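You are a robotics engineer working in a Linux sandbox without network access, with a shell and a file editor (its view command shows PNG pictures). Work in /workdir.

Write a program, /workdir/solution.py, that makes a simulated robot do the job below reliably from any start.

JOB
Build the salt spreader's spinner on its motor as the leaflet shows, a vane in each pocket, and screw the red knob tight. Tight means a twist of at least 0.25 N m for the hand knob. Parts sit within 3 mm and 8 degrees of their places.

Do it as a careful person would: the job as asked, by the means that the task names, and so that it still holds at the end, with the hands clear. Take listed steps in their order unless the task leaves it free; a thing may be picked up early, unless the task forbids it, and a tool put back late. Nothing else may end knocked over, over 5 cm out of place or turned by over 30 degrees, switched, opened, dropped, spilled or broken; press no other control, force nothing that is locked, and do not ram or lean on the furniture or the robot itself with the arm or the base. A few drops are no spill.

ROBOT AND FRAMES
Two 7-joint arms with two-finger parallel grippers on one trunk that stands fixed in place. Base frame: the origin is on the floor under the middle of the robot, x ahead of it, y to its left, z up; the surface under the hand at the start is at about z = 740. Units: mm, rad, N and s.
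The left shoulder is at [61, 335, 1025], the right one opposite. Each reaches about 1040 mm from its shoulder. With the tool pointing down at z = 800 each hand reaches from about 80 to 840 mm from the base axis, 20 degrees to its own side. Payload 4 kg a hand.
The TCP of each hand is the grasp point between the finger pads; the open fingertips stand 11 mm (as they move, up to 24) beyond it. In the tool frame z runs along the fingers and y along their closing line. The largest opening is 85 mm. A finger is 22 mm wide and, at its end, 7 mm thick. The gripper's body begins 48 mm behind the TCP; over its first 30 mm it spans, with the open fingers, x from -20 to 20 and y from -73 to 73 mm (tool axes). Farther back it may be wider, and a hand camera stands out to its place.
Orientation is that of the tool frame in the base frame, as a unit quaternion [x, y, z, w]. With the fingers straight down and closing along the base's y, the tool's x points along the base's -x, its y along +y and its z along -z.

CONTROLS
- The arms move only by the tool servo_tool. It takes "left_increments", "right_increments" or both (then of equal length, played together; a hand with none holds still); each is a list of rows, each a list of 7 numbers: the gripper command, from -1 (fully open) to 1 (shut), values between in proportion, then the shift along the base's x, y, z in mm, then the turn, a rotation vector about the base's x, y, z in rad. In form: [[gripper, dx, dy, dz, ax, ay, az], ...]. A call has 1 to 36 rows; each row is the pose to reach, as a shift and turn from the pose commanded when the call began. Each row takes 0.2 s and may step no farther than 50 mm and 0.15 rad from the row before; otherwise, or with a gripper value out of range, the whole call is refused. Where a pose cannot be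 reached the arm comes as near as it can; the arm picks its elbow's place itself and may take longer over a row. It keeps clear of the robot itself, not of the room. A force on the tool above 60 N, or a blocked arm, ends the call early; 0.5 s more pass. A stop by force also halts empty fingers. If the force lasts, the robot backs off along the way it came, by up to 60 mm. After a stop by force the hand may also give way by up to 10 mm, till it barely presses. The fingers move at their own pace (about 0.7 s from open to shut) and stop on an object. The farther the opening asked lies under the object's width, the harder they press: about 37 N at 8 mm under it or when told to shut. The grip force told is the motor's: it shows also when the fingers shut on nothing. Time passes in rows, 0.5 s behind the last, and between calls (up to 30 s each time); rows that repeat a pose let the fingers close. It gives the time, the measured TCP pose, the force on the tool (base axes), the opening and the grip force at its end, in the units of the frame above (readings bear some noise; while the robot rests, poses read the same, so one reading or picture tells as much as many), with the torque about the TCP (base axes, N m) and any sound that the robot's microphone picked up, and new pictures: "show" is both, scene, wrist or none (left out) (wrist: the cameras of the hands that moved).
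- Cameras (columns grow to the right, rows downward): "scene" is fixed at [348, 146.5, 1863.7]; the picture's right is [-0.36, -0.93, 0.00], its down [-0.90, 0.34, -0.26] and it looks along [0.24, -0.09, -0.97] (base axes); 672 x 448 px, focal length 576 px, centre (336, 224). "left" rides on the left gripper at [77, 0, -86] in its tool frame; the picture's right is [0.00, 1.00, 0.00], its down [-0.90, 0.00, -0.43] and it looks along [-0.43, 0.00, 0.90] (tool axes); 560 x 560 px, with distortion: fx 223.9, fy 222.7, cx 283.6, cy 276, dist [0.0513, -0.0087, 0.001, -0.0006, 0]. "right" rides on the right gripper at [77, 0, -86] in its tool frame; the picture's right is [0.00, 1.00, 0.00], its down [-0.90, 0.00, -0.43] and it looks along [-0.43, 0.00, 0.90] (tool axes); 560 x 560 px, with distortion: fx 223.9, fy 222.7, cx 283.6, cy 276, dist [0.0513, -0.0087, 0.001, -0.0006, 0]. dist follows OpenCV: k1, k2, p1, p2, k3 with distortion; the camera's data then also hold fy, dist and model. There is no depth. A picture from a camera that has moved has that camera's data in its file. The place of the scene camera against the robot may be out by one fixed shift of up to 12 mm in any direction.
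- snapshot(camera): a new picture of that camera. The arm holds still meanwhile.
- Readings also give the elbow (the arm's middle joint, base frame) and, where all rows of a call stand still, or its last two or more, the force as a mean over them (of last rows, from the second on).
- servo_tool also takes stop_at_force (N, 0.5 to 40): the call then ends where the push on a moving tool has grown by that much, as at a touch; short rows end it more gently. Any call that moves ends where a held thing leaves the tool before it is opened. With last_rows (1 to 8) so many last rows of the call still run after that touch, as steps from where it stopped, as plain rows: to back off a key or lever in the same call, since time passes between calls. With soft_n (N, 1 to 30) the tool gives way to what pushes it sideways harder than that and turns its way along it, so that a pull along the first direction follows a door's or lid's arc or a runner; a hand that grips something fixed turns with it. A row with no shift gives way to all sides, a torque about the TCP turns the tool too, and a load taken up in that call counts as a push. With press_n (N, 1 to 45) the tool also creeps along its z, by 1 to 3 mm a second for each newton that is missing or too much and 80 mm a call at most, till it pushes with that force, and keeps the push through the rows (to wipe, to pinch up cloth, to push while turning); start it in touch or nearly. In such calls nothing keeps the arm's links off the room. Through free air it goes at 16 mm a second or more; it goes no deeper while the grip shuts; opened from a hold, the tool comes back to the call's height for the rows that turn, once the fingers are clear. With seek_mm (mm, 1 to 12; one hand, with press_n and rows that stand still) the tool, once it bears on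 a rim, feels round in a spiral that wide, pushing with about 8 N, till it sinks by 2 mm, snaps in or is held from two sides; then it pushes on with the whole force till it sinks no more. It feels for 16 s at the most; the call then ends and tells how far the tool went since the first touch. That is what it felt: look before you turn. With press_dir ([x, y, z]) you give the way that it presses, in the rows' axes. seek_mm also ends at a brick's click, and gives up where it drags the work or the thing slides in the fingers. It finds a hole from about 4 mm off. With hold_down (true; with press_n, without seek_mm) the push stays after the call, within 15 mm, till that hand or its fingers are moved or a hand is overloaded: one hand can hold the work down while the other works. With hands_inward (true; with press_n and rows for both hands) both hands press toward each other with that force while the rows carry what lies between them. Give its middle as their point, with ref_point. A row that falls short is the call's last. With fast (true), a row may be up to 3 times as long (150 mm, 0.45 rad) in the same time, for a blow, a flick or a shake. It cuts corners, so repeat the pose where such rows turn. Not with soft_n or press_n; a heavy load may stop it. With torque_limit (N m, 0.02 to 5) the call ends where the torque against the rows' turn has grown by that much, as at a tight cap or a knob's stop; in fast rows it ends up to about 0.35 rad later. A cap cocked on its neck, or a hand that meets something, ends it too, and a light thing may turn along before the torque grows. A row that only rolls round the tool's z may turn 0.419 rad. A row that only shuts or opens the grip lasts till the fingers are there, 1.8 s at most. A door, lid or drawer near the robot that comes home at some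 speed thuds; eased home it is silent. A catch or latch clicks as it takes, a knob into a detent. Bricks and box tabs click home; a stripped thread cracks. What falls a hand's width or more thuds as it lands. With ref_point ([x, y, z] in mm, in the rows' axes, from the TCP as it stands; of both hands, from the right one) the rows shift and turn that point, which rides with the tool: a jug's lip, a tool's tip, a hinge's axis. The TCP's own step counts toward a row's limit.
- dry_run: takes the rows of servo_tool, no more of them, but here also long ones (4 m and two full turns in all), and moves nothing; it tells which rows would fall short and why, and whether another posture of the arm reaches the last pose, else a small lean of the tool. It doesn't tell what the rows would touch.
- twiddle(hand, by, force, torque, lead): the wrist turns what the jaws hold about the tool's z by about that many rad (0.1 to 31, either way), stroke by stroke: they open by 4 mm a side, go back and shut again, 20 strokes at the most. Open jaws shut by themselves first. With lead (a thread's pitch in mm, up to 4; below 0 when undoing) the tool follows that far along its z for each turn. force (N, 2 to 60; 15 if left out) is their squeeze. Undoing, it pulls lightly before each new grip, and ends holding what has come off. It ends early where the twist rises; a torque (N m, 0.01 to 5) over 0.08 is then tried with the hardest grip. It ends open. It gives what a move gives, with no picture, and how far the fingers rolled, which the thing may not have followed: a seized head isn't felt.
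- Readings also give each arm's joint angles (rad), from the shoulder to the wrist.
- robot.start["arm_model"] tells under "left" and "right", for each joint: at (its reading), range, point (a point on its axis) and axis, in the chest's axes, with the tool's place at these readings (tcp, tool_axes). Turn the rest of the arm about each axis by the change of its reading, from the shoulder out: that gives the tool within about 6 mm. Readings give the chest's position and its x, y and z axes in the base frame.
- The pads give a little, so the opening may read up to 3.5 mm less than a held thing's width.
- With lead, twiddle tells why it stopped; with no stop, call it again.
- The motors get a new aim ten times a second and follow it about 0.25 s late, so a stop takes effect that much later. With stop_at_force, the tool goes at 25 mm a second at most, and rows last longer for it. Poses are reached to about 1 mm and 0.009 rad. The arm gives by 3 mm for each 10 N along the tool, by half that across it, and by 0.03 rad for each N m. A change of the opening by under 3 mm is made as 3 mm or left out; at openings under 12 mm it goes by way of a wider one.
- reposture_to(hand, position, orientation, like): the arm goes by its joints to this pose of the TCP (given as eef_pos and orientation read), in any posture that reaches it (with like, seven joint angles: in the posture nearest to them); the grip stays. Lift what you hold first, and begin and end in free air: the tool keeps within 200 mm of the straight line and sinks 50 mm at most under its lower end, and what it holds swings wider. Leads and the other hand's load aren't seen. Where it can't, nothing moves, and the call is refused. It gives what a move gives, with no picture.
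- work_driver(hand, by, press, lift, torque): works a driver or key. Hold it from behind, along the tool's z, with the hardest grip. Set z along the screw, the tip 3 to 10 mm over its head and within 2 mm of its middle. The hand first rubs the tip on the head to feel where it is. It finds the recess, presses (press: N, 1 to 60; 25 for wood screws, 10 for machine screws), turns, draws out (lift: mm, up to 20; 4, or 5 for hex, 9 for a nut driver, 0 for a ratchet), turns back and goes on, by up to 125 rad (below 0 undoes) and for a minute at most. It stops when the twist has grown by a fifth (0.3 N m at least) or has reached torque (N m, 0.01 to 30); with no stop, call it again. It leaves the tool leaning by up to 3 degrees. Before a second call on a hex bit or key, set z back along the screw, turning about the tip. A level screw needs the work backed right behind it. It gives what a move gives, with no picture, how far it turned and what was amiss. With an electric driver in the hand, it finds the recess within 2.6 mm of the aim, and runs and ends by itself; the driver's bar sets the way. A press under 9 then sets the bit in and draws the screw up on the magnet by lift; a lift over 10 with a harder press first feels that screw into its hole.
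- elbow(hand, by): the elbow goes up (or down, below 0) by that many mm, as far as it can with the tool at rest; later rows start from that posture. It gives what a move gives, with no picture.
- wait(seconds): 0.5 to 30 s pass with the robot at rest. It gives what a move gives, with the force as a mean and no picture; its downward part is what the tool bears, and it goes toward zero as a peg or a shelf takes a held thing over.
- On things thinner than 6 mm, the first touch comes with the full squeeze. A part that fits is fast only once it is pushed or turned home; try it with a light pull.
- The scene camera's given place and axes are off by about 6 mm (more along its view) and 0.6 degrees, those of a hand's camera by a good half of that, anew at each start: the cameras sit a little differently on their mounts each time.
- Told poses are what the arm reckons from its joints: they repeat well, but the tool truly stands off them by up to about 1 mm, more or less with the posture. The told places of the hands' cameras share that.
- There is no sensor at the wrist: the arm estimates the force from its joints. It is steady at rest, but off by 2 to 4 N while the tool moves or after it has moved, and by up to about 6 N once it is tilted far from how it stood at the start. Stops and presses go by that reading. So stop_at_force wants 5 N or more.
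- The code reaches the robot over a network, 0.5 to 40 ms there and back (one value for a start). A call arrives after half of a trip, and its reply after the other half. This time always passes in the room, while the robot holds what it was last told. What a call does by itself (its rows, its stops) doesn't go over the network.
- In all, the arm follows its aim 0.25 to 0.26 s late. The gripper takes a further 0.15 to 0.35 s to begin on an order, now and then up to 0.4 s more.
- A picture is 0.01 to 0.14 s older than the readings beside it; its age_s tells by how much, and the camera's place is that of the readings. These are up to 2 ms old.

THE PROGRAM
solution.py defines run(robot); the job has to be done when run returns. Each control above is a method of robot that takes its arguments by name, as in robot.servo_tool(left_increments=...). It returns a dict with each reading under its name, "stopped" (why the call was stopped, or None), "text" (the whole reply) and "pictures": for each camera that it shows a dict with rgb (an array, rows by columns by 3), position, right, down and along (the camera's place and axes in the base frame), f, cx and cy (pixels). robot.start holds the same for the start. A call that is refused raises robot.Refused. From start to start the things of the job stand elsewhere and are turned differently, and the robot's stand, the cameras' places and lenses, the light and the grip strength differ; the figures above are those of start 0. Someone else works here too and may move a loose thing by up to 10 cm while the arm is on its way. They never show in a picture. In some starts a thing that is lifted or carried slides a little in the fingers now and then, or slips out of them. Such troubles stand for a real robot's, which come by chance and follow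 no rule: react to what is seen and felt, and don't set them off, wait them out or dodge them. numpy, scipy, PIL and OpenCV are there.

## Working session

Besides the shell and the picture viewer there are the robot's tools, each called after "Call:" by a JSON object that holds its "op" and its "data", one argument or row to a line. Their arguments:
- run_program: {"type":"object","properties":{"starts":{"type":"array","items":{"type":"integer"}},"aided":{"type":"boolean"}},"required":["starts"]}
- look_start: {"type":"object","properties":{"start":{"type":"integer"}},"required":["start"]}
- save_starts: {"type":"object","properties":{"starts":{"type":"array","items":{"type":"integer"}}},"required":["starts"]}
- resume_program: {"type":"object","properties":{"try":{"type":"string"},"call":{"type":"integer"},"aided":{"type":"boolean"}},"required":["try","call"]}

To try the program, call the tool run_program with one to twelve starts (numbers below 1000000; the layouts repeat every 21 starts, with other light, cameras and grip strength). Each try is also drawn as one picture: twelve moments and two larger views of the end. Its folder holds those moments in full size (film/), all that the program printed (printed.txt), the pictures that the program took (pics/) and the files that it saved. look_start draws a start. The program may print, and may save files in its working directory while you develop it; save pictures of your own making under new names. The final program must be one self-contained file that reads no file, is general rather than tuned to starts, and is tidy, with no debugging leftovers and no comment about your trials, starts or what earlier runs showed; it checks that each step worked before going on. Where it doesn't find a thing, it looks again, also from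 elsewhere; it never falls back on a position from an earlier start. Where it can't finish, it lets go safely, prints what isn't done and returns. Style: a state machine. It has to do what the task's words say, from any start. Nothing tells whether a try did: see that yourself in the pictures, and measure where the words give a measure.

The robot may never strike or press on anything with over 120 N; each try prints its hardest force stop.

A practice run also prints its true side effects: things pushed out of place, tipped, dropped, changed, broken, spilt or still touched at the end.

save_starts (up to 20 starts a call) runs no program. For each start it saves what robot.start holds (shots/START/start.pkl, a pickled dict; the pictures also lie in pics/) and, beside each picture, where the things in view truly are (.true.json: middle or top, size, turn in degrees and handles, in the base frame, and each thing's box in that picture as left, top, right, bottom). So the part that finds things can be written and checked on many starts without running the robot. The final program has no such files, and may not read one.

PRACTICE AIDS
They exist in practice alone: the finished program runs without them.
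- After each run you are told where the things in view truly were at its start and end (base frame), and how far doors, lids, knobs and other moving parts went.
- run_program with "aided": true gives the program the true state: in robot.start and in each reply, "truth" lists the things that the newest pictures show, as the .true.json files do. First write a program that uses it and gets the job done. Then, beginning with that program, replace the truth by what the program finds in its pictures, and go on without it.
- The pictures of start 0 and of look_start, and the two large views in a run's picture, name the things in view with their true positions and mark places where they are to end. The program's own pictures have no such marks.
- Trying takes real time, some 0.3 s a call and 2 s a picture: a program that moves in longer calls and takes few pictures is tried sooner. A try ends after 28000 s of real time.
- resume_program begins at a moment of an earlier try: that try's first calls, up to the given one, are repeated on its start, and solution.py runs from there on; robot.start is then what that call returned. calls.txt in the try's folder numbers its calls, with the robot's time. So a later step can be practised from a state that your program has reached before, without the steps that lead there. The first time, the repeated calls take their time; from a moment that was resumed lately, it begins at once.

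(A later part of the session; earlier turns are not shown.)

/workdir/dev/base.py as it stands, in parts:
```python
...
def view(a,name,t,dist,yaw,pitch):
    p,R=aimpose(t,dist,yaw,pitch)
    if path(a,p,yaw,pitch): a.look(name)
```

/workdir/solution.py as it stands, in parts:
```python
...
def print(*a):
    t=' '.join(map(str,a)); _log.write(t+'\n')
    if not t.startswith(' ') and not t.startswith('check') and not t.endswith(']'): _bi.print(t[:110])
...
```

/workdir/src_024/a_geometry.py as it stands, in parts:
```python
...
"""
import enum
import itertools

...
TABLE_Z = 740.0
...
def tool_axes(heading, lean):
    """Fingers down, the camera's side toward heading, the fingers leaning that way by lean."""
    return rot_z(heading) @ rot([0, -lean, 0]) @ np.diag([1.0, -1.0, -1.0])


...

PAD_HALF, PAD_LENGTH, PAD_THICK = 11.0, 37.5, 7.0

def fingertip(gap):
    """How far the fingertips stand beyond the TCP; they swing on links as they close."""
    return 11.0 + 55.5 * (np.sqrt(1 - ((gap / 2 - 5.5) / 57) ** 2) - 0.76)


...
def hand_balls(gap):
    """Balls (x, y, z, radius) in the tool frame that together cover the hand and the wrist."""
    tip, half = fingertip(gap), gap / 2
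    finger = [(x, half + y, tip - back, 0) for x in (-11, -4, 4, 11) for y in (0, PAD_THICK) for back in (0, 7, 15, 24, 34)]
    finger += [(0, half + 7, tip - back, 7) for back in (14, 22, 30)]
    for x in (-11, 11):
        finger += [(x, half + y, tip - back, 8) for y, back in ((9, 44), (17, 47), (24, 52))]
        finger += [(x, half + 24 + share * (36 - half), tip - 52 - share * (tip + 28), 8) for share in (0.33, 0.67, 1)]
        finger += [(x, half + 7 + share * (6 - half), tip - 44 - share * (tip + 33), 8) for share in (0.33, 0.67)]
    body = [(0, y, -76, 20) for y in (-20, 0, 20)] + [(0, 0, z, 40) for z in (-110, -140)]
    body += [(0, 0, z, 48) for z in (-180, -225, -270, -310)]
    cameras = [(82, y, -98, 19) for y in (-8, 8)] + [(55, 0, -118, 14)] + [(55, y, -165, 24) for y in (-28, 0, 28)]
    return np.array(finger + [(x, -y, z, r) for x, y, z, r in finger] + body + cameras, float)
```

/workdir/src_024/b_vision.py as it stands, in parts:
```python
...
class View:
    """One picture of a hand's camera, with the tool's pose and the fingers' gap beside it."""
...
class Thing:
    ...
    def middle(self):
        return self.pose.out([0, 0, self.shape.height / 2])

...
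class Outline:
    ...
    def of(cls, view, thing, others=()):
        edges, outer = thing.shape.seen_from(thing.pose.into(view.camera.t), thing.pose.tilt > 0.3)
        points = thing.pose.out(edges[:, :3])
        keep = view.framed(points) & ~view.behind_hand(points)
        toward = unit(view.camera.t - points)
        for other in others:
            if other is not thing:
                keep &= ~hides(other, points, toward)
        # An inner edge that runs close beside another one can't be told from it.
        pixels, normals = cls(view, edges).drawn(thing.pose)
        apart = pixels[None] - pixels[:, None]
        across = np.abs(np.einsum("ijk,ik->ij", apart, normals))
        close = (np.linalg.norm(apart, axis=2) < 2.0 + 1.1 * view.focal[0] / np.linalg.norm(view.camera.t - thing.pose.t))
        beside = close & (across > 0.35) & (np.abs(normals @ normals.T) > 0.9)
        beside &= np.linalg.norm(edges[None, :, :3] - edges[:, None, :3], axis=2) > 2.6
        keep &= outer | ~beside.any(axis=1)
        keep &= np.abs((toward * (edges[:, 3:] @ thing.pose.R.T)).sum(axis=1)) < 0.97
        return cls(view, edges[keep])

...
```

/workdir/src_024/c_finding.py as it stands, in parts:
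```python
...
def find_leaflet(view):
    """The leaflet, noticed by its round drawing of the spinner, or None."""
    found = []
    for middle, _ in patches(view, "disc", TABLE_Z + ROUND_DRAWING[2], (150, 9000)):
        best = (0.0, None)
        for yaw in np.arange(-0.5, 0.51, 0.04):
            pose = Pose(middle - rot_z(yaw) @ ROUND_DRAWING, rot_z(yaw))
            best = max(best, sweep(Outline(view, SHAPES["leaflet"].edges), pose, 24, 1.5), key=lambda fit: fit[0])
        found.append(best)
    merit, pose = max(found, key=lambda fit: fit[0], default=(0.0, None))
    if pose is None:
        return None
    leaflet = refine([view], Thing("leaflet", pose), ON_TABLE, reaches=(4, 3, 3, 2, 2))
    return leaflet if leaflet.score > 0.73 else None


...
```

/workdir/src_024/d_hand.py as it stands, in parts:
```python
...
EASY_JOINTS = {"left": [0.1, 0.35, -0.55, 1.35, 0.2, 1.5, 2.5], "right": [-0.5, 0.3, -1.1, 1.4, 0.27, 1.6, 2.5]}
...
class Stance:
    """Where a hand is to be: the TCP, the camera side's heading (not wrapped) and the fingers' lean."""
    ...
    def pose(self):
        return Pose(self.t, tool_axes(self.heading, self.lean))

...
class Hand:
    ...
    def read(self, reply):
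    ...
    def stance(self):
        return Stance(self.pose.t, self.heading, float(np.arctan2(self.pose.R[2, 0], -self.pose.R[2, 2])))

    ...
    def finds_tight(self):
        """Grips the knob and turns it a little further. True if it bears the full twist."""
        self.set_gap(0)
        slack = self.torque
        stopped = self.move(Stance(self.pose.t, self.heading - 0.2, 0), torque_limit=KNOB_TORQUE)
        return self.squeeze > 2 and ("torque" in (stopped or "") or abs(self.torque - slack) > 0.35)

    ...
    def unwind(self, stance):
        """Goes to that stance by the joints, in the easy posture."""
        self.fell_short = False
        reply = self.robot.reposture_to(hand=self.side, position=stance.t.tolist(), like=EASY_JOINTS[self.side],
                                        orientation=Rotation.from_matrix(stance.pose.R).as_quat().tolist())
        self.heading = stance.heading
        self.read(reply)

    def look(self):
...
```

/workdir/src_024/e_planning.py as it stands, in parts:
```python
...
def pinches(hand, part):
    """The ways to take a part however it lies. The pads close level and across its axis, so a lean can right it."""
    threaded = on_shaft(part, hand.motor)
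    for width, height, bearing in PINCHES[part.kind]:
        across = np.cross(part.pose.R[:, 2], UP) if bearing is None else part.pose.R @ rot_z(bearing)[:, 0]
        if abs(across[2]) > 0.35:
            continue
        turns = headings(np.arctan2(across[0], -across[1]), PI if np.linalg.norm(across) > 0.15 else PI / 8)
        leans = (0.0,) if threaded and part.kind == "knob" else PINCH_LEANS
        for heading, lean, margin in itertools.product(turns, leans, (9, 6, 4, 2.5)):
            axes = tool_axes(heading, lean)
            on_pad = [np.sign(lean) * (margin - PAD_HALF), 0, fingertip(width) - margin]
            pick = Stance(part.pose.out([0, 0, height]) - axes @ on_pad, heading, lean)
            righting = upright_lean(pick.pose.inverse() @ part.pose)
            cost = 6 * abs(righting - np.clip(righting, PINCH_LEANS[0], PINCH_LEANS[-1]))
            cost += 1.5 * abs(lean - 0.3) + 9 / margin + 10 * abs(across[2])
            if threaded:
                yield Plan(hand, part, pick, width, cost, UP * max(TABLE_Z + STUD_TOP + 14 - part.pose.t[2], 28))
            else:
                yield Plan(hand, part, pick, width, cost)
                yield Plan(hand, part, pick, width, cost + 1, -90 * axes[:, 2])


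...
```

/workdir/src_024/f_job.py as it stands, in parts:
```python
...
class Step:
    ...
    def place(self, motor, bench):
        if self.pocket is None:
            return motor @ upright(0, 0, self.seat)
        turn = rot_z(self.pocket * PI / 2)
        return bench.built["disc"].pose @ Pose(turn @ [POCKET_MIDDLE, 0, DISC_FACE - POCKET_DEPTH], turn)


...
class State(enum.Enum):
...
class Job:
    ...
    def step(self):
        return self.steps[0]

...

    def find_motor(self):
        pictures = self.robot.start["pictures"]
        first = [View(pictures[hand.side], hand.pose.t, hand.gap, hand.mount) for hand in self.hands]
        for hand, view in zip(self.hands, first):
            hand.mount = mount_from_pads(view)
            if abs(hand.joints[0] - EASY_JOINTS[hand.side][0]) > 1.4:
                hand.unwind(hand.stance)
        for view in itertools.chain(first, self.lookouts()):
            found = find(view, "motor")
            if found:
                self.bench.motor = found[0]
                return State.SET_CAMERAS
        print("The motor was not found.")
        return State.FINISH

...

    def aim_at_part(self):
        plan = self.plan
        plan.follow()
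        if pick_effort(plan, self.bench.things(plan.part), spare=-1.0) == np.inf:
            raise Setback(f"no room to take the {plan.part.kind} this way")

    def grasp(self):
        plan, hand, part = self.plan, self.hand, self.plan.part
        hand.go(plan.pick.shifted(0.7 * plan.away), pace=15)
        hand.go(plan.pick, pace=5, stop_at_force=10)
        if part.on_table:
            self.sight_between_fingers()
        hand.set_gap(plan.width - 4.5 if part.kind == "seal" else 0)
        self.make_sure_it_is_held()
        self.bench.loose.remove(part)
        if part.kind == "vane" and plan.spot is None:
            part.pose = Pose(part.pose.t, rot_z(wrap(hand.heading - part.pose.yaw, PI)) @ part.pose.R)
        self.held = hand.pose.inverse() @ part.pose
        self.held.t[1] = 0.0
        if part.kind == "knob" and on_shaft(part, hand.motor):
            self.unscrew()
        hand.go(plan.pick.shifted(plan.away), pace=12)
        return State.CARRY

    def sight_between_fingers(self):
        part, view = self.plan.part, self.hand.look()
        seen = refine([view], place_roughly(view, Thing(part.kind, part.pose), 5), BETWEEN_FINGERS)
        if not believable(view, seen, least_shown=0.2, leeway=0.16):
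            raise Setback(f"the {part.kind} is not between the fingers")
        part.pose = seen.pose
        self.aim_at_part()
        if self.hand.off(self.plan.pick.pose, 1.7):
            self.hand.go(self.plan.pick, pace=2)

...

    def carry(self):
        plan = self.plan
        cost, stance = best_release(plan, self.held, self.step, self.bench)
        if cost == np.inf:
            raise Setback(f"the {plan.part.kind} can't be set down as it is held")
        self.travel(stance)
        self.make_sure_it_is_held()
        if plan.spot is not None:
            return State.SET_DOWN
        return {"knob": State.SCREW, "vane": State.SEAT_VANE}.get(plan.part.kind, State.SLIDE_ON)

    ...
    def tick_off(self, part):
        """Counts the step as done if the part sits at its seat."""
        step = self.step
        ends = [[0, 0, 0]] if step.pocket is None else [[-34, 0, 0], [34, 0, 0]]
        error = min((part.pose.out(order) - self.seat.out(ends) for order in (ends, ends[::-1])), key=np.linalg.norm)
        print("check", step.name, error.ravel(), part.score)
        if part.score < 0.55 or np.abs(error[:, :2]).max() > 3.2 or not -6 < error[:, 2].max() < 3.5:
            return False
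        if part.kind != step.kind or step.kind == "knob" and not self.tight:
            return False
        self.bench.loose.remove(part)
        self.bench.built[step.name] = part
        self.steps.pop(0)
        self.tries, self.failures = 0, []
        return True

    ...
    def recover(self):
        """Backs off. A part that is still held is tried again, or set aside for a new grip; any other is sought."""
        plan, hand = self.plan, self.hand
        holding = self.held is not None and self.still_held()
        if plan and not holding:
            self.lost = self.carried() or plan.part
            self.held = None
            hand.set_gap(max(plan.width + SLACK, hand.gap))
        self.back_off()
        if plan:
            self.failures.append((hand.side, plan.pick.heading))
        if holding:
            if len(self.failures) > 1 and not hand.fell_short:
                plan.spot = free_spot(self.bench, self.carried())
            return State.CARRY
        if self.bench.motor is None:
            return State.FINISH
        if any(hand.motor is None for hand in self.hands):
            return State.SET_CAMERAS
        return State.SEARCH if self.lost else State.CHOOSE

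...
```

```bash
cd /workdir; for s in 105 106 107 113 115 116; do echo == $s; grep -A40 "^SCREW" runs/024_start$s/log.txt | grep -E "twiddle|torque_limit" | sed -E "s/twiddle \{[^}]*\}//; s/'(left|right)_eef_pos/'eef/" | cut -c1-330; done; ls runs/024_start105 | grep -v -E "pkl$"; cat runs/024_start105/printed.txt | tail -30
```

```text
== 105
     None ['eef: [659.1, 0.6, 923.2]', 'left_wrist_torque: [-0.01, -0.23, 0.11]', 'fingers rolled: 13.439', 'strokes: 5']
     None ['eef: [659.2, -0.2, 917.3]', 'left_wrist_torque: [0.33, -0.12, 0.16]', 'fingers rolled: 12.566', 'strokes: 5']
     the twist at the wrist rose to the torque asked for ['eef: [659.8, 0.1, 915.3]', 'left_wrist_torque: [0.06, -0.18, 0.12]', 'fingers rolled: 11.886', 'strokes: 6']
    l t=841 n=3 [659.9  -0.4 917.3] h=-2.02 l=-0.00 err=[-0.1 -0.4 -0.1] F=[-1.5  0.  -1.4] gap=41.7 sq=23.8 tq=-0.3 j=[0.46 0.19 1.58 1.47] {'torque_limit': 0.5} stopped in row 2 (left hand): the torque grew by the amount asked; the commanded pose is now the measured one
== 106
     None ['eef: [660.0, -0.6, 921.6]', 'left_wrist_torque: [0.02, 0.27, 0.12]', 'fingers rolled: 15.01', 'strokes: 6']
     None ['eef: [660.4, -0.8, 912.5]', 'left_wrist_torque: [-0.15, 0.05, -0.05]', 'fingers rolled: 12.566', 'strokes: 5']
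     the twist at the wrist rose to the torque asked for ['eef: [659.9, -0.5, 912.8]', 'left_wrist_torque: [0.13, 0.23, 0.07]', 'fingers rolled: 10.542', 'strokes: 6']
    l t=753 n=3 [659.    0.3 914.4] h=-0.69 l=-0.00 err=[-0.1  0.3 -0.2] F=[ 0.4 -1.  -0.1] gap=41.2 sq=23.7 tq=0.41 j=[0.49 0.03 1.58 0.18] {'torque_limit': 0.5} 
     the twist at the wrist rose to the torque asked for ['eef: [658.9, 0.7, 914.7]', 'left_wrist_torque: [-0.22, 0.17, 0.02]', 'fingers rolled: 0.017', 'strokes: 2']
    l t=770 n=3 [658.9   0.6 914.1] h=-0.81 l=0.00 err=[ 0.1 -0.1  0. ] F=[ 0.3  1.1 -0.3] gap=40.7 sq=25.0 tq=-0.34 j=[0.49 0.04 1.56 0.29] {'torque_limit': 0.5} stopped in row 2 (left hand): the torque grew by the amount asked; the commanded pose is now the measured one
== 107
     None ['eef: [660.7, -0.2, 926.7]', 'left_wrist_torque: [-0.25, 0.07, 0.06]', 'fingers rolled: 15.184', 'strokes: 6']
     None ['eef: [660.4, -0.3, 917.9]', 'left_wrist_torque: [-0.21, -0.09, 0.06]', 'fingers rolled: 12.566', 'strokes: 5']
     the twist at the wrist rose to the torque asked for ['eef: [660.8, -0.4, 916.5]', 'left_wrist_torque: [-0.3, -0.09, -0.03]', 'fingers rolled: 10.105', 'strokes: 6']
    l t=883 n=3 [660.3  -0.2 918.6] h=-0.50 l=0.00 err=[ 0.   0.  -0.2] F=[-0.1  0.8  0.6] gap=41.6 sq=34.0 tq=-0.25 j=[ 0.5   0.01  1.58 -0.  ] {'torque_limit': 0.5} stopped in row 3 (left hand): the torque grew by the amount asked; the commanded pose is now the measured one
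== 113
     None ['eef: [659.4, -0.7, 923.6]', 'left_wrist_torque: [0.18, 0.39, -0.19]', 'fingers rolled: 13.439', 'strokes: 5']
     None ['eef: [660.5, -0.7, 915.6]', 'left_wrist_torque: [0.18, 0.04, -0.03]', 'fingers rolled: 12.741', 'strokes: 5']
     the twist at the wrist rose to the torque asked for ['eef: [659.7, -0.7, 913.9]', 'left_wrist_torque: [-0.04, 0.17, -0.13]', 'fingers rolled: 11.886', 'strokes: 6']
    l t=931 n=3 [660.1  -0.8 916.3] h=-1.99 l=0.00 err=[ 0.  -0.1 -0.1] F=[ 4.4 -0.7  2.2] gap=41.6 sq=27.8 tq=-0.68 j=[0.46 0.19 1.58 1.44] {'torque_limit': 0.5} stopped in row 2 (left hand): the torque grew by the amount asked; the commanded pose is now the measured one
== 115
     None ['eef: [660.3, -0.4, 922.6]', 'left_wrist_torque: [0.01, 0.08, -0.2]', 'fingers rolled: 15.01', 'strokes: 6']
     None ['eef: [660.8, -1.1, 915.3]', 'left_wrist_torque: [0.0, 0.1, -0.26]', 'fingers rolled: 12.566', 'strokes: 5']
     the twist at the wrist rose to the torque asked for ['eef: [660.3, -0.5, 913.8]', 'left_wrist_torque: [-0.14, -0.18, -0.13]', 'fingers rolled: 10.524', 'strokes: 6']
    l t=850 n=3 [660.3  -0.1 916.5] h=-0.72 l=0.00 err=[ 0.  -0.1  0. ] F=[ 1.3  0.6 -0.6] gap=41.2 sq=21.7 tq=-0.67 j=[0.49 0.03 1.57 0.21] {'torque_limit': 0.5} stopped in row 3 (left hand): the torque grew by the amount asked; the commanded pose is now the measured one
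== 116
     None ['eef: [658.9, 0.3, 923.2]', 'left_wrist_torque: [0.26, 0.07, 0.03]', 'fingers rolled: 13.614', 'strokes: 5']
     None ['eef: [659.3, 0.5, 915.8]', 'left_wrist_torque: [0.28, -0.07, 0.0]', 'fingers rolled: 12.566', 'strokes: 5']
     the twist at the wrist rose to the torque asked for ['eef: [659.7, -0.9, 915.6]', 'left_wrist_torque: [0.02, -0.16, 0.18]', 'fingers rolled: 11.886', 'strokes: 6']
    l t=958 n=3 [659.5  -1.2 916.9] h=-2.11 l=-0.00 err=[-0.2 -0.4 -0.1] F=[ 0.5 -1.4  0.7] gap=41.2 sq=30.6 tq=-0.26 j=[0.46 0.19 1.58 1.55] {'torque_limit': 0.5} stopped in row 2 (left hand): the torque grew by the amount asked; the commanded pose is now the measured one
calls.txt
film
film.png
log.txt
pics
printed.txt
solution.py
GRASP: the right hand did not get through: stopped in row 6 (right hand): the held thing left the tool; the co
found vane [ 716. -359.  754.] t2 s0.83.
GRASP: the right hand did not get through: stopped in row 6 (right hand): the held thing left the tool; the co
found agitator [ 629. -336.  750.] t1 s0.76.
The spinner is built and its knob is tight.
```

```bash
cd /workdir; python - <<'E'
def sub(f,a,b):
    s=open('src/'+f).read(); assert s.count(a)==1,(f,a,s.count(a)); open('src/'+f,'w').write(s.replace(a,b))
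sub('f_job.py','''            if abs(hand.joints[0] - EASY_JOINTS[hand.side][0]) > 1.4:
''','''            if np.abs(hand.joints - EASY_JOINTS[hand.side]).max() > 1.4:
''')
sub('d_hand.py','abs(self.torque - slack) > 0.35','slack - self.torque > 0.4')
sub('f_job.py','''        print("check", step.name, error.ravel(), part.score)
''','')
sub('f_job.py','''    def find_motor(self):
''','''    def find_motor(self):
        """Brings both arms into the easy posture and finds the motor, in the first pictures or from elsewhere."""
''')
sub('f_job.py','''    def grasp(self):
''','''    def grasp(self):
        """Comes down round the part, shuts the fingers on it and lifts it."""
''')
sub('f_job.py','''    def carry(self):
''','''    def carry(self):
        """Brings the part over its seat, or over its free spot."""
''')
sub('f_job.py','''    def aim_at_part(self):
''','''    def aim_at_part(self):
        """Moves the planned grasp to where the part was last seen, and makes sure that there is room for it."""
''')
sub('f_job.py','''    def sight_between_fingers(self):
''','''    def sight_between_fingers(self):
        """Looks at the part once more from where the fingers will shut, and corrects their place."""
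''')
E
./mk.sh final; awk 'length>120{print FILENAME": "FNR": "length}' src/*.py
python - <<'E'
import ast,collections,re
src=open('/workdir/solution.py').read(); t=ast.parse(src)
names=collections.Counter()
for n in ast.walk(t):
    if isinstance(n,ast.Name) and isinstance(n.ctx,ast.Load): names[n.id]+=1
    if isinstance(n,ast.Attribute) and isinstance(n.ctx,ast.Load): names[n.attr]+=1
for n in ast.walk(t):
    if isinstance(n,(ast.FunctionDef,ast.ClassDef)) and not names[n.name] and not n.name.startswith('__'): print('unused def',n.name)
    if isinstance(n,ast.Name) and isinstance(n.ctx,ast.Store) and not names[n.id] and n.id!='_': print('unused var',n.id,n.lineno)
    if isinstance(n,ast.Attribute) and isinstance(n.ctx,ast.Store) and not names[n.attr]: print('unused attr',n.attr,n.lineno)
    if isinstance(n,(ast.Import,ast.ImportFrom)):
        for a in n.names:
            if not names[a.asname or a.name]: print('unused import',a.name)
    if isinstance(n,ast.FunctionDef):
        loads={x.id for x in ast.walk(n) if isinstance(x,ast.Name) and isinstance(x.ctx,ast.Load)}
        for a in n.args.args:
            if a.arg not in loads and a.arg not in('self','cls'): print('unused arg',n.name,a.arg)
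        for x in ast.walk(n):
            if isinstance(x,ast.Name) and isinstance(x.ctx,ast.Store) and x.id not in loads and x.id!='_': print('unused local',n.name,x.id)
print([ (i+1,l.strip()) for i,l in enumerate(src.split('\n')) if 'print(' in l or 'open(' in l])
E
```

```text
src/a_geometry.py: 296: 124
src/b_vision.py: 141: 122
src/e_planning.py: 341: 121
unused local find_leaflet merit
unused def find_motor
unused def set_cameras
unused def survey
unused def choose
unused def shove
unused def approach
unused def grasp
unused def carry
unused def set_down
unused def slide_on
unused def seat_vane
unused def screw
unused def recover
unused def search
unused def finish
unused var PAD_LENGTH 260
[(1614, 'print(f"{state.name}: {setback}")'), (1620, 'print("Not done:", ", ".join(step.name for step in self.steps))'), (1622, 'print("The spinner is built and its knob is tight.")'), (1706, 'print("The motor was not found.")'), (1802, 'print(f"The {part.kind} is not where it was.")'), (2067, 'print(f"The {kind} was not found.")')]
```

```bash
cd /workdir; python - <<'E'
def sub(f,a,b):
    s=open('src/'+f).read(); assert s.count(a)==1,(f,a,s.count(a)); open('src/'+f,'w').write(s.replace(a,b))
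sub('a_geometry.py','import enum\n','import contextlib\nimport enum\n')
sub('a_geometry.py','PAD_HALF, PAD_LENGTH, PAD_THICK = 11.0, 37.5, 7.0','PAD_HALF, PAD_THICK = 11.0, 7.0')
sub('a_geometry.py','''    finger = [(x, half + y, tip - back, 0) for x in (-11, -4, 4, 11) for y in (0, PAD_THICK) for back in (0, 7, 15, 24, 34)]
''','''    finger = [(x, half + y, tip - back, 0)
              for x in (-11, -4, 4, 11) for y in (0, PAD_THICK) for back in (0, 7, 15, 24, 34)]
''')
sub('b_vision.py','''        close = (np.linalg.norm(apart, axis=2) < 2.0 + 1.1 * view.focal[0] / np.linalg.norm(view.camera.t - thing.pose.t))
''','''        pixels_per_mm = view.focal[0] / np.linalg.norm(view.camera.t - thing.pose.t)
        close = np.linalg.norm(apart, axis=2) < 2.0 + 1.1 * pixels_per_mm
''')
sub('e_planning.py','''        axes = tool_axes(heading, lean)
        at_part = Stance([*part.middle[:2], max(foot, TABLE_Z) + z] - axes @ [-PAD_HALF, 0, fingertip(0)], heading, lean)
''','''        axes, corner = tool_axes(heading, lean), [*part.middle[:2], max(foot, TABLE_Z) + z]
        at_part = Stance(corner - axes @ [-PAD_HALF, 0, fingertip(0)], heading, lean)
''')
sub('c_finding.py','''    merit, pose = max(found, key=lambda fit: fit[0], default=(0.0, None))
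''','''    _, pose = max(found, key=lambda fit: fit[0], default=(0.0, None))
''')
sub('d_hand.py','''        """Goes to that stance by the joints, in the easy posture."""
        self.fell_short = False
        reply = self.robot.reposture_to(hand=self.side, position=stance.t.tolist(), like=EASY_JOINTS[self.side],
                                        orientation=Rotation.from_matrix(stance.pose.R).as_quat().tolist())
        self.heading = stance.heading
        self.read(reply)
''','''        """Goes to that stance by the joints, in the easy posture. Stays as it is where the robot can't do that."""
        self.fell_short = False
        with contextlib.suppress(self.robot.Refused):
            reply = self.robot.reposture_to(hand=self.side, position=stance.t.tolist(), like=EASY_JOINTS[self.side],
                                            orientation=Rotation.from_matrix(stance.pose.R).as_quat().tolist())
            self.heading = stance.heading
            self.read(reply)
''')
sub('f_job.py','''        pictures = self.robot.start["pictures"]
        first = [View(pictures[hand.side], hand.pose.t, hand.gap, hand.mount) for hand in self.hands]
''','''        start = self.robot.start
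        first = [View(start["pictures"][hand.side], start[hand.side + "_eef_pos"], start[hand.side + "_finger_gap"],
                      hand.mount) for hand in self.hands]
''')
sub('f_job.py','''        if self.bench.motor is None:
            return State.FINISH
''','''        if self.bench.motor is None:
            return State.FIND_MOTOR
''')
E
./mk.sh final; awk 'length>120{print FILENAME": "FNR": "length}' src/*.py; wc solution.py
```

```text
  2100  12391 101813 solution.py
```

Call:
{"op": "run_program", "data": {
  "starts": [117,118,119,120,121,122,123,124,125,126,127,128]
}}

```text
start 117: the program ran to its end; ended at 694 s after 277 calls; force stops 0; side effects: none; picture: runs/026_start117/film.png
truly, at the start (base frame, mm): shaft seal middle [551.0, -153.0, 745.0], turned -82.0 degrees; drive hub middle [480.0, -209.0, 750.0], turned -97.0 degrees; spinner disc middle [586.0, 267.0, 752.0], turned -77.0 degrees; spinner vane middle [538.0, -95.0, 754.0], turned 14.0 degrees; spinner vane middle [656.0, -95.0, 754.0], turned -7.0 degrees; spinner vane middle [631.0, -169.0, 754.0], turned 2.0 degrees; spinner vane middle [617.0, -211.0, 754.0], turned -15.0 degrees; clamp cone middle [481.0, -287.0, 757.0], turned -97.0 degrees; salt agitator middle [755.0, -224.0, 749.0], turned -76.0 degrees; thrust washer middle [612.0, -332.0, 744.0], turned -108.0 degrees; hand knob middle [477.0, -10.0, 755.0], turned -55.0 degrees
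truly, at the end (base frame, mm): spinner disc middle [660.0, 0.0, 827.0], turned -89.0 degrees; spinner vane middle [717.0, 0.0, 832.0], turned 1.0 degrees; spinner vane middle [661.0, -56.0, 832.0], turned 91.0 degrees; spinner vane middle [660.0, 56.0, 832.0], turned 91.0 degrees; spinner vane middle [604.0, 0.0, 832.0], turned 0.0 degrees; clamp cone middle [660.0, 1.0, 841.0], turned -127.0 degrees; salt agitator middle [660.0, 0.0, 867.0], turned -92.0 degrees; thrust washer middle [660.0, 0.0, 880.0], turned -153.0 degrees; hand knob middle [660.0, 0.0, 899.0], turned -75.0 degrees
The vane is not where it was.
The spinner is built and its knob is tight.

start 118: the program ran to its end; ended at 712 s after 271 calls; force stops 0; side effects: none; picture: runs/026_start118/film.png
truly, at the start (base frame, mm): shaft seal middle [634.0, -165.0, 745.0], turned -75.0 degrees; drive hub middle [411.0, -118.0, 750.0], turned -107.0 degrees; spinner disc middle [587.0, 305.0, 752.0], turned -91.0 degrees; spinner vane middle [523.0, -82.0, 754.0], turned 15.0 degrees; spinner vane middle [748.0, -250.0, 754.0], turned -8.0 degrees; spinner vane middle [612.0, -255.0, 754.0], turned 6.0 degrees; spinner vane middle [582.0, -296.0, 754.0], turned 12.0 degrees; clamp cone middle [467.0, -338.0, 757.0], turned -114.0 degrees; salt agitator middle [755.0, -185.0, 749.0], turned -82.0 degrees; thrust washer middle [682.0, -316.0, 744.0], turned -71.0 degrees; hand knob middle [652.0, 165.0, 755.0], turned -88.0 degrees
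truly, at the end (base frame, mm): spinner disc middle [660.0, 0.0, 827.0], turned -90.0 degrees; spinner vane middle [717.0, 0.0, 832.0], turned 0.0 degrees; spinner vane middle [660.0, 56.0, 832.0], turned 90.0 degrees; spinner vane middle [661.0, -56.0, 832.0], turned 90.0 degrees; spinner vane middle [604.0, 0.0, 832.0], turned 0.0 degrees; clamp cone middle [660.0, 1.0, 841.0], turned -144.0 degrees; salt agitator middle [660.0, 0.0, 867.0], turned -92.0 degrees; thrust washer middle [660.0, 1.0, 880.0], turned -71.0 degrees; hand knob middle [660.0, 0.0, 899.0], turned -152.0 degrees
The spinner is built and its knob is tight.

start 119: the program ran to its end; ended at 755 s after 300 calls; force stops 0; side effects: none; picture: runs/026_start119/film.png
truly, at the start (base frame, mm): shaft seal middle [509.0, -141.0, 745.0], turned -89.0 degrees; drive hub middle [515.0, -229.0, 750.0], turned -105.0 degrees; spinner disc middle [628.0, 291.0, 752.0], turned -69.0 degrees; spinner vane middle [626.0, -151.0, 754.0], turned 3.0 degrees; spinner vane middle [715.0, -120.0, 754.0], turned 24.0 degrees; spinner vane middle [674.0, -189.0, 754.0], turned 4.0 degrees; spinner vane middle [637.0, -314.0, 754.0], turned 10.0 degrees; clamp cone middle [628.0, -386.0, 757.0], turned -63.0 degrees; salt agitator middle [763.0, -210.0, 749.0], turned -70.0 degrees; thrust washer middle [858.0, -272.0, 744.0], turned -81.0 degrees; hand knob middle [598.0, 83.0, 755.0], turned -94.0 degrees
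truly, at the end (base frame, mm): spinner disc middle [660.0, 0.0, 827.0], turned -90.0 degrees; spinner vane middle [660.0, -56.0, 832.0], turned 90.0 degrees; spinner vane middle [717.0, 1.0, 832.0], turned 0.0 degrees; spinner vane middle [605.0, 1.0, 832.0], turned 0.0 degrees; spinner vane middle [661.0, 57.0, 832.0], turned 90.0 degrees; clamp cone middle [660.0, 1.0, 841.0], turned -63.0 degrees; salt agitator middle [660.0, 0.0, 867.0], turned -91.0 degrees; thrust washer middle [660.0, 1.0, 880.0], turned -65.0 degrees; hand knob middle [660.0, 0.0, 899.0], turned 168.0 degrees
The spinner is built and its knob is tight.

start 120: the program ran to its end; ended at 969 s after 386 calls; force stops 0; side effects: none; picture: runs/026_start120/film.png
truly, at the start (base frame, mm): shaft seal middle [593.0, -165.0, 745.0], turned -91.0 degrees; drive hub middle [465.0, -138.0, 750.0], turned -66.0 degrees; spinner disc middle [581.0, 289.0, 752.0], turned -59.0 degrees; spinner vane middle [709.0, -92.0, 754.0], turned 31.0 degrees; spinner vane middle [684.0, -184.0, 754.0], turned 4.0 degrees; spinner vane middle [567.0, -225.0, 754.0], turned 28.0 degrees; spinner vane middle [768.0, -359.0, 754.0], turned -19.0 degrees; clamp cone middle [448.0, -251.0, 757.0], turned -120.0 degrees; salt agitator middle [773.0, -163.0, 749.0], turned -94.0 degrees; thrust washer middle [672.0, -340.0, 744.0], turned -102.0 degrees; hand knob middle [580.0, 32.0, 755.0], turned -88.0 degrees
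truly, at the end (base frame, mm): spinner disc middle [660.0, 0.0, 827.0], turned -90.0 degrees; spinner vane middle [661.0, -56.0, 832.0], turned -90.0 degrees; spinner vane middle [661.0, 56.0, 832.0], turned 90.0 degrees; spinner vane middle [717.0, 0.0, 832.0], turned 0.0 degrees; spinner vane middle [604.0, 0.0, 832.0], turned 0.0 degrees; clamp cone middle [660.0, 1.0, 841.0], turned -164.0 degrees; salt agitator middle [660.0, 0.0, 867.0], turned -92.0 degrees; thrust washer middle [660.0, 0.0, 880.0], turned -102.0 degrees; hand knob middle [660.0, 0.0, 899.0], turned 149.0 degrees
CARRY: the right hand did not get through: stopped in row 18 (right hand): the held thing left the tool; the commanded pose is now the measured one
CARRY: the right hand did not get through: stopped in row 12 (right hand): the held thing left the tool; the commanded pose is now the measured one
The spinner is built and its knob is tight.

start 121: the program ran to its end; ended at 625 s after 311 calls; force stops 0; side effects: none; picture: runs/026_start121/film.png
truly, at the start (base frame, mm): shaft seal middle [544.0, -171.0, 745.0], turned -97.0 degrees; drive hub middle [438.0, -166.0, 750.0], turned -89.0 degrees; spinner disc middle [560.0, 276.0, 752.0], turned -72.0 degrees; spinner vane middle [541.0, -37.0, 754.0], turned 2.0 degrees; spinner vane middle [619.0, -125.0, 754.0], turned -31.0 degrees; spinner vane middle [625.0, -279.0, 754.0], turned -5.0 degrees; spinner vane middle [613.0, -334.0, 754.0], turned 29.0 degrees; clamp cone middle [484.0, -253.0, 757.0], turned -86.0 degrees; salt agitator middle [745.0, -147.0, 749.0], turned -84.0 degrees; thrust washer middle [794.0, -256.0, 744.0], turned -74.0 degrees; hand knob middle [592.0, 75.0, 755.0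], turned -122.0 degrees
truly, at the end (base frame, mm): spinner disc middle [660.0, 0.0, 827.0], turned -90.0 degrees; spinner vane middle [717.0, -1.0, 832.0], turned 0.0 degrees; spinner vane middle [430.0, -379.0, 754.0], turned 0.0 degrees; spinner vane middle [604.0, -5.0, 830.0], turned 0.0 degrees; spinner vane middle [661.0, 56.0, 832.0], turned 90.0 degrees; clamp cone middle [484.0, -253.0, 757.0], turned -86.0 degrees; salt agitator middle [745.0, -147.0, 749.0], turned -84.0 degrees; thrust washer middle [794.0, -256.0, 744.0], turned -74.0 degrees; hand knob middle [429.0, 189.0, 755.0], turned 171.0 degrees
CHECK: the vane does not sit
CHOOSE: no way to get at the vane
CHOOSE: no way to get at the vane
CHOOSE: no way to get at the vane
CHOOSE: no way to get at the vane
CHOOSE: no way to get at the vane
Not done: vane 3, vane 4, cone, agitator, washer, knob

start 122: the program ran to its end; ended at 896 s after 372 calls; force stops 0; side effects: none; picture: runs/026_start122/film.png
truly, at the start (base frame, mm): shaft seal middle [448.0, -80.0, 745.0], turned -104.0 degrees; drive hub middle [460.0, -161.0, 750.0], turned -88.0 degrees; spinner disc middle [576.0, 293.0, 752.0], turned -52.0 degrees; spinner vane middle [720.0, -154.0, 754.0], turned 2.0 degrees; spinner vane middle [628.0, -208.0, 754.0], turned -7.0 degrees; spinner vane middle [654.0, -255.0, 754.0], turned -10.0 degrees; spinner vane middle [551.0, -327.0, 754.0], turned 20.0 degrees; clamp cone middle [676.0, -385.0, 757.0], turned -89.0 degrees; salt agitator middle [678.0, -87.0, 749.0], turned -93.0 degrees; thrust washer middle [820.0, -255.0, 744.0], turned -122.0 degrees; hand knob middle [539.0, 16.0, 755.0], turned -101.0 degrees
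truly, at the end (base frame, mm): spinner disc middle [660.0, 0.0, 827.0], turned -91.0 degrees; spinner vane middle [661.0, 56.0, 832.0], turned 89.0 degrees; spinner vane middle [604.0, 1.0, 832.0], turned -1.0 degrees; spinner vane middle [660.0, -56.0, 832.0], turned 89.0 degrees; spinner vane middle [716.0, -1.0, 832.0], turned -1.0 degrees; clamp cone middle [661.0, 0.0, 841.0], turned -89.0 degrees; salt agitator middle [660.0, 0.0, 867.0], turned 89.0 degrees; thrust washer middle [661.0, 0.0, 880.0], turned -122.0 degrees; hand knob middle [660.0, 0.0, 899.0], turned 86.0 degrees
CARRY: the right hand did not get through: stopped in row 3 (right hand): the held thing left the tool; the commanded pose is now the measured one
GRASP: the vane is not between the fingers
The spinner is built and its knob is tight.

start 123: the program ran to its end; ended at 958 s after 384 calls; force stops 0; side effects: none; picture: runs/026_start123/film.png
truly, at the start (base frame, mm): shaft seal middle [615.0, -135.0, 745.0], turned -78.0 degrees; drive hub middle [460.0, -229.0, 750.0], turned -97.0 degrees; spinner disc middle [613.0, 310.0, 752.0], turned -87.0 degrees; spinner vane middle [708.0, -177.0, 754.0], turned -9.0 degrees; spinner vane middle [780.0, -244.0, 754.0], turned -21.0 degrees; spinner vane middle [602.0, -249.0, 754.0], turned 2.0 degrees; spinner vane middle [751.0, -363.0, 754.0], turned 13.0 degrees; clamp cone middle [524.0, -357.0, 757.0], turned -122.0 degrees; salt agitator middle [742.0, -105.0, 749.0], turned -64.0 degrees; thrust washer middle [712.0, -298.0, 744.0], turned -80.0 degrees; hand knob middle [508.0, 23.0, 755.0], turned -117.0 degrees
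truly, at the end (base frame, mm): spinner disc middle [660.0, 0.0, 827.0], turned -90.0 degrees; spinner vane middle [605.0, 0.0, 832.0], turned 0.0 degrees; spinner vane middle [661.0, -56.0, 832.0], turned 90.0 degrees; spinner vane middle [660.0, 57.0, 832.0], turned 90.0 degrees; spinner vane middle [717.0, 0.0, 832.0], turned 0.0 degrees; clamp cone middle [660.0, 0.0, 841.0], turned -136.0 degrees; salt agitator middle [660.0, 0.0, 867.0], turned -93.0 degrees; thrust washer middle [660.0, 0.0, 880.0], turned -80.0 degrees; hand knob middle [660.0, 0.0, 899.0], turned -68.0 degrees
CHECK: the seal does not sit
GRASP: the knob is not between the fingers
The spinner is built and its knob is tight.

start 124: the program ran to its end; ended at 787 s after 311 calls; force stops 0; side effects: none; picture: runs/026_start124/film.png
truly, at the start (base frame, mm): shaft seal middle [461.0, -105.0, 745.0], turned -54.0 degrees; drive hub middle [482.0, -225.0, 750.0], turned -56.0 degrees; spinner disc middle [620.0, 301.0, 752.0], turned -77.0 degrees; spinner vane middle [541.0, -82.0, 754.0], turned -21.0 degrees; spinner vane middle [607.0, -207.0, 754.0], turned -3.0 degrees; spinner vane middle [647.0, -154.0, 754.0], turned -1.0 degrees; spinner vane middle [726.0, -363.0, 754.0], turned -29.0 degrees; clamp cone middle [488.0, -345.0, 757.0], turned -102.0 degrees; salt agitator middle [741.0, -113.0, 749.0], turned -88.0 degrees; thrust washer middle [862.0, -288.0, 744.0], turned -88.0 degrees; hand knob middle [512.0, 77.0, 755.0], turned -120.0 degrees
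truly, at the end (base frame, mm): spinner disc middle [660.0, 0.0, 827.0], turned -90.0 degrees; spinner vane middle [605.0, 1.0, 832.0], turned 0.0 degrees; spinner vane middle [717.0, 0.0, 832.0], turned 0.0 degrees; spinner vane middle [660.0, -56.0, 832.0], turned 90.0 degrees; spinner vane middle [661.0, 56.0, 832.0], turned 90.0 degrees; clamp cone middle [661.0, 0.0, 841.0], turned -132.0 degrees; salt agitator middle [660.0, 0.0, 867.0], turned -92.0 degrees; thrust washer middle [660.0, 0.0, 880.0], turned -73.0 degrees; hand knob middle [660.0, 0.0, 899.0], turned 160.0 degrees
APPROACH: no room to take the vane this way
The spinner is built and its knob is tight.

start 125: the program ran to its end; ended at 829 s after 340 calls; force stops 0; side effects: none; picture: runs/026_start125/film.png
truly, at the start (base frame, mm): shaft seal middle [494.0, -44.0, 745.0], turned -65.0 degrees; drive hub middle [424.0, -132.0, 750.0], turned -94.0 degrees; spinner disc middle [629.0, 318.0, 752.0], turned -66.0 degrees; spinner vane middle [750.0, -172.0, 754.0], turned 14.0 degrees; spinner vane middle [701.0, -216.0, 754.0], turned 0.0 degrees; spinner vane middle [573.0, -222.0, 754.0], turned 5.0 degrees; spinner vane middle [741.0, -365.0, 754.0], turned 3.0 degrees; clamp cone middle [609.0, -379.0, 757.0], turned -116.0 degrees; salt agitator middle [654.0, -94.0, 749.0], turned -59.0 degrees; thrust washer middle [619.0, -177.0, 744.0], turned -84.0 degrees; hand knob middle [481.0, 38.0, 755.0], turned -85.0 degrees
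truly, at the end (base frame, mm): spinner disc middle [660.0, 0.0, 827.0], turned -90.0 degrees; spinner vane middle [717.0, 0.0, 832.0], turned 0.0 degrees; spinner vane middle [661.0, -56.0, 832.0], turned 90.0 degrees; spinner vane middle [661.0, 57.0, 832.0], turned 90.0 degrees; spinner vane middle [604.0, 0.0, 832.0], turned 0.0 degrees; clamp cone middle [661.0, 0.0, 841.0], turned -115.0 degrees; salt agitator middle [660.0, 0.0, 867.0], turned -179.0 degrees; thrust washer middle [661.0, 0.0, 880.0], turned -99.0 degrees; hand knob middle [660.0, 0.0, 899.0], turned -162.0 degrees
The hub is not where it was.
The hub is not where it was.
GRASP: no room to take the agitator this way
GRASP: the right hand did not get through: stopped in row 6 (right hand): the held thing left the tool; the commanded pose is now the measured one
The spinner is built and its knob is tight.

start 126: the program ran to its end; ended at 838 s after 335 calls; force stops 0; side effects: none; picture: runs/026_start126/film.png
truly, at the start (base frame, mm): shaft seal middle [540.0, -212.0, 745.0], turned -90.0 degrees; drive hub middle [450.0, -138.0, 750.0], turned -112.0 degrees; spinner disc middle [619.0, 302.0, 752.0], turned -44.0 degrees; spinner vane middle [722.0, -110.0, 754.0], turned 28.0 degrees; spinner vane middle [769.0, -190.0, 754.0], turned -25.0 degrees; spinner vane middle [646.0, -241.0, 754.0], turned 20.0 degrees; spinner vane middle [716.0, -359.0, 754.0], turned 0.0 degrees; clamp cone middle [505.0, -331.0, 757.0], turned -76.0 degrees; salt agitator middle [629.0, -92.0, 749.0], turned -54.0 degrees; thrust washer middle [766.0, -266.0, 744.0], turned -81.0 degrees; hand knob middle [459.0, 15.0, 755.0], turned -121.0 degrees
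truly, at the end (base frame, mm): spinner disc middle [660.0, 0.0, 827.0], turned 1.0 degrees; spinner vane middle [717.0, 1.0, 832.0], turned 1.0 degrees; spinner vane middle [605.0, -1.0, 832.0], turned 0.0 degrees; spinner vane middle [661.0, -56.0, 832.0], turned 91.0 degrees; spinner vane middle [660.0, 56.0, 832.0], turned 91.0 degrees; clamp cone middle [661.0, 0.0, 841.0], turned -92.0 degrees; salt agitator middle [660.0, 0.0, 867.0], turned -92.0 degrees; thrust washer middle [661.0, 0.0, 880.0], turned -81.0 degrees; hand knob middle [660.0, 0.0, 899.0], turned -150.0 degrees
GRASP: no room to take the agitator this way
The spinner is built and its knob is tight.

start 127: the program ran to its end; ended at 839 s after 345 calls; force stops 0; side effects: none; picture: runs/026_start127/film.png
truly, at the start (base frame, mm): shaft seal middle [587.0, -216.0, 745.0], turned -75.0 degrees; drive hub middle [464.0, -206.0, 750.0], turned -112.0 degrees; spinner disc middle [550.0, 256.0, 752.0], turned -90.0 degrees; spinner vane middle [553.0, -76.0, 754.0], turned -6.0 degrees; spinner vane middle [622.0, -163.0, 754.0], turned 1.0 degrees; spinner vane middle [700.0, -241.0, 754.0], turned 20.0 degrees; spinner vane middle [596.0, -327.0, 754.0], turned -8.0 degrees; clamp cone middle [440.0, -290.0, 757.0], turned -78.0 degrees; salt agitator middle [753.0, -153.0, 749.0], turned -66.0 degrees; thrust washer middle [825.0, -244.0, 744.0], turned -86.0 degrees; hand knob middle [473.0, 47.0, 755.0], turned -67.0 degrees
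truly, at the end (base frame, mm): spinner disc middle [660.0, 0.0, 827.0], turned -90.0 degrees; spinner vane middle [660.0, 57.0, 832.0], turned 90.0 degrees; spinner vane middle [605.0, 1.0, 832.0], turned 0.0 degrees; spinner vane middle [716.0, 1.0, 832.0], turned 0.0 degrees; spinner vane middle [661.0, -56.0, 832.0], turned 90.0 degrees; clamp cone middle [661.0, 0.0, 841.0], turned -138.0 degrees; salt agitator middle [660.0, 0.0, 867.0], turned -88.0 degrees; thrust washer middle [660.0, 0.0, 880.0], turned -87.0 degrees; hand knob middle [660.0, 0.0, 899.0], turned -85.0 degrees
GRASP: the seal is not between the fingers
CARRY: the right hand did not get through: stopped in row 4 (right hand): the held thing left the tool; the commanded pose is now the measured one
CARRY: the right hand did not get through: stopped in row 10 (right hand): the held thing left the tool; the commanded pose is now the measured one
The spinner is built and its knob is tight.

start 128: the program ran to its end; ended at 848 s after 339 calls; force stops 0; side effects: none; picture: runs/026_start128/film.png
truly, at the start (base frame, mm): shaft seal middle [566.0, -213.0, 745.0], turned -76.0 degrees; drive hub middle [450.0, -115.0, 750.0], turned -51.0 degrees; spinner disc middle [624.0, 315.0, 752.0], turned -57.0 degrees; spinner vane middle [711.0, -89.0, 754.0], turned 30.0 degrees; spinner vane middle [648.0, -217.0, 754.0], turned -21.0 degrees; spinner vane middle [749.0, -137.0, 754.0], turned 4.0 degrees; spinner vane middle [601.0, -332.0, 754.0], turned 19.0 degrees; clamp cone middle [489.0, -300.0, 757.0], turned -67.0 degrees; salt agitator middle [764.0, -227.0, 749.0], turned -48.0 degrees; thrust washer middle [877.0, -272.0, 744.0], turned -94.0 degrees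; hand knob middle [581.0, -1.0, 755.0], turned -91.0 degrees
truly, at the end (base frame, mm): spinner disc middle [660.0, 0.0, 827.0], turned -1.0 degrees; spinner vane middle [659.0, -56.0, 832.0], turned 89.0 degrees; spinner vane middle [604.0, 1.0, 832.0], turned -1.0 degrees; spinner vane middle [717.0, -1.0, 832.0], turned -1.0 degrees; spinner vane middle [661.0, 56.0, 832.0], turned 89.0 degrees; clamp cone middle [660.0, 0.0, 841.0], turned -97.0 degrees; salt agitator middle [660.0, 0.0, 867.0], turned -1.0 degrees; thrust washer middle [660.0, 0.0, 880.0], turned -64.0 degrees; hand knob middle [660.0, 0.0, 899.0], turned -85.0 degrees
GRASP: the left hand did not get through: stopped in row 6 (left hand): the held thing left the tool; the commanded pose is now the measured one
The spinner is built and its knob is tight.
```

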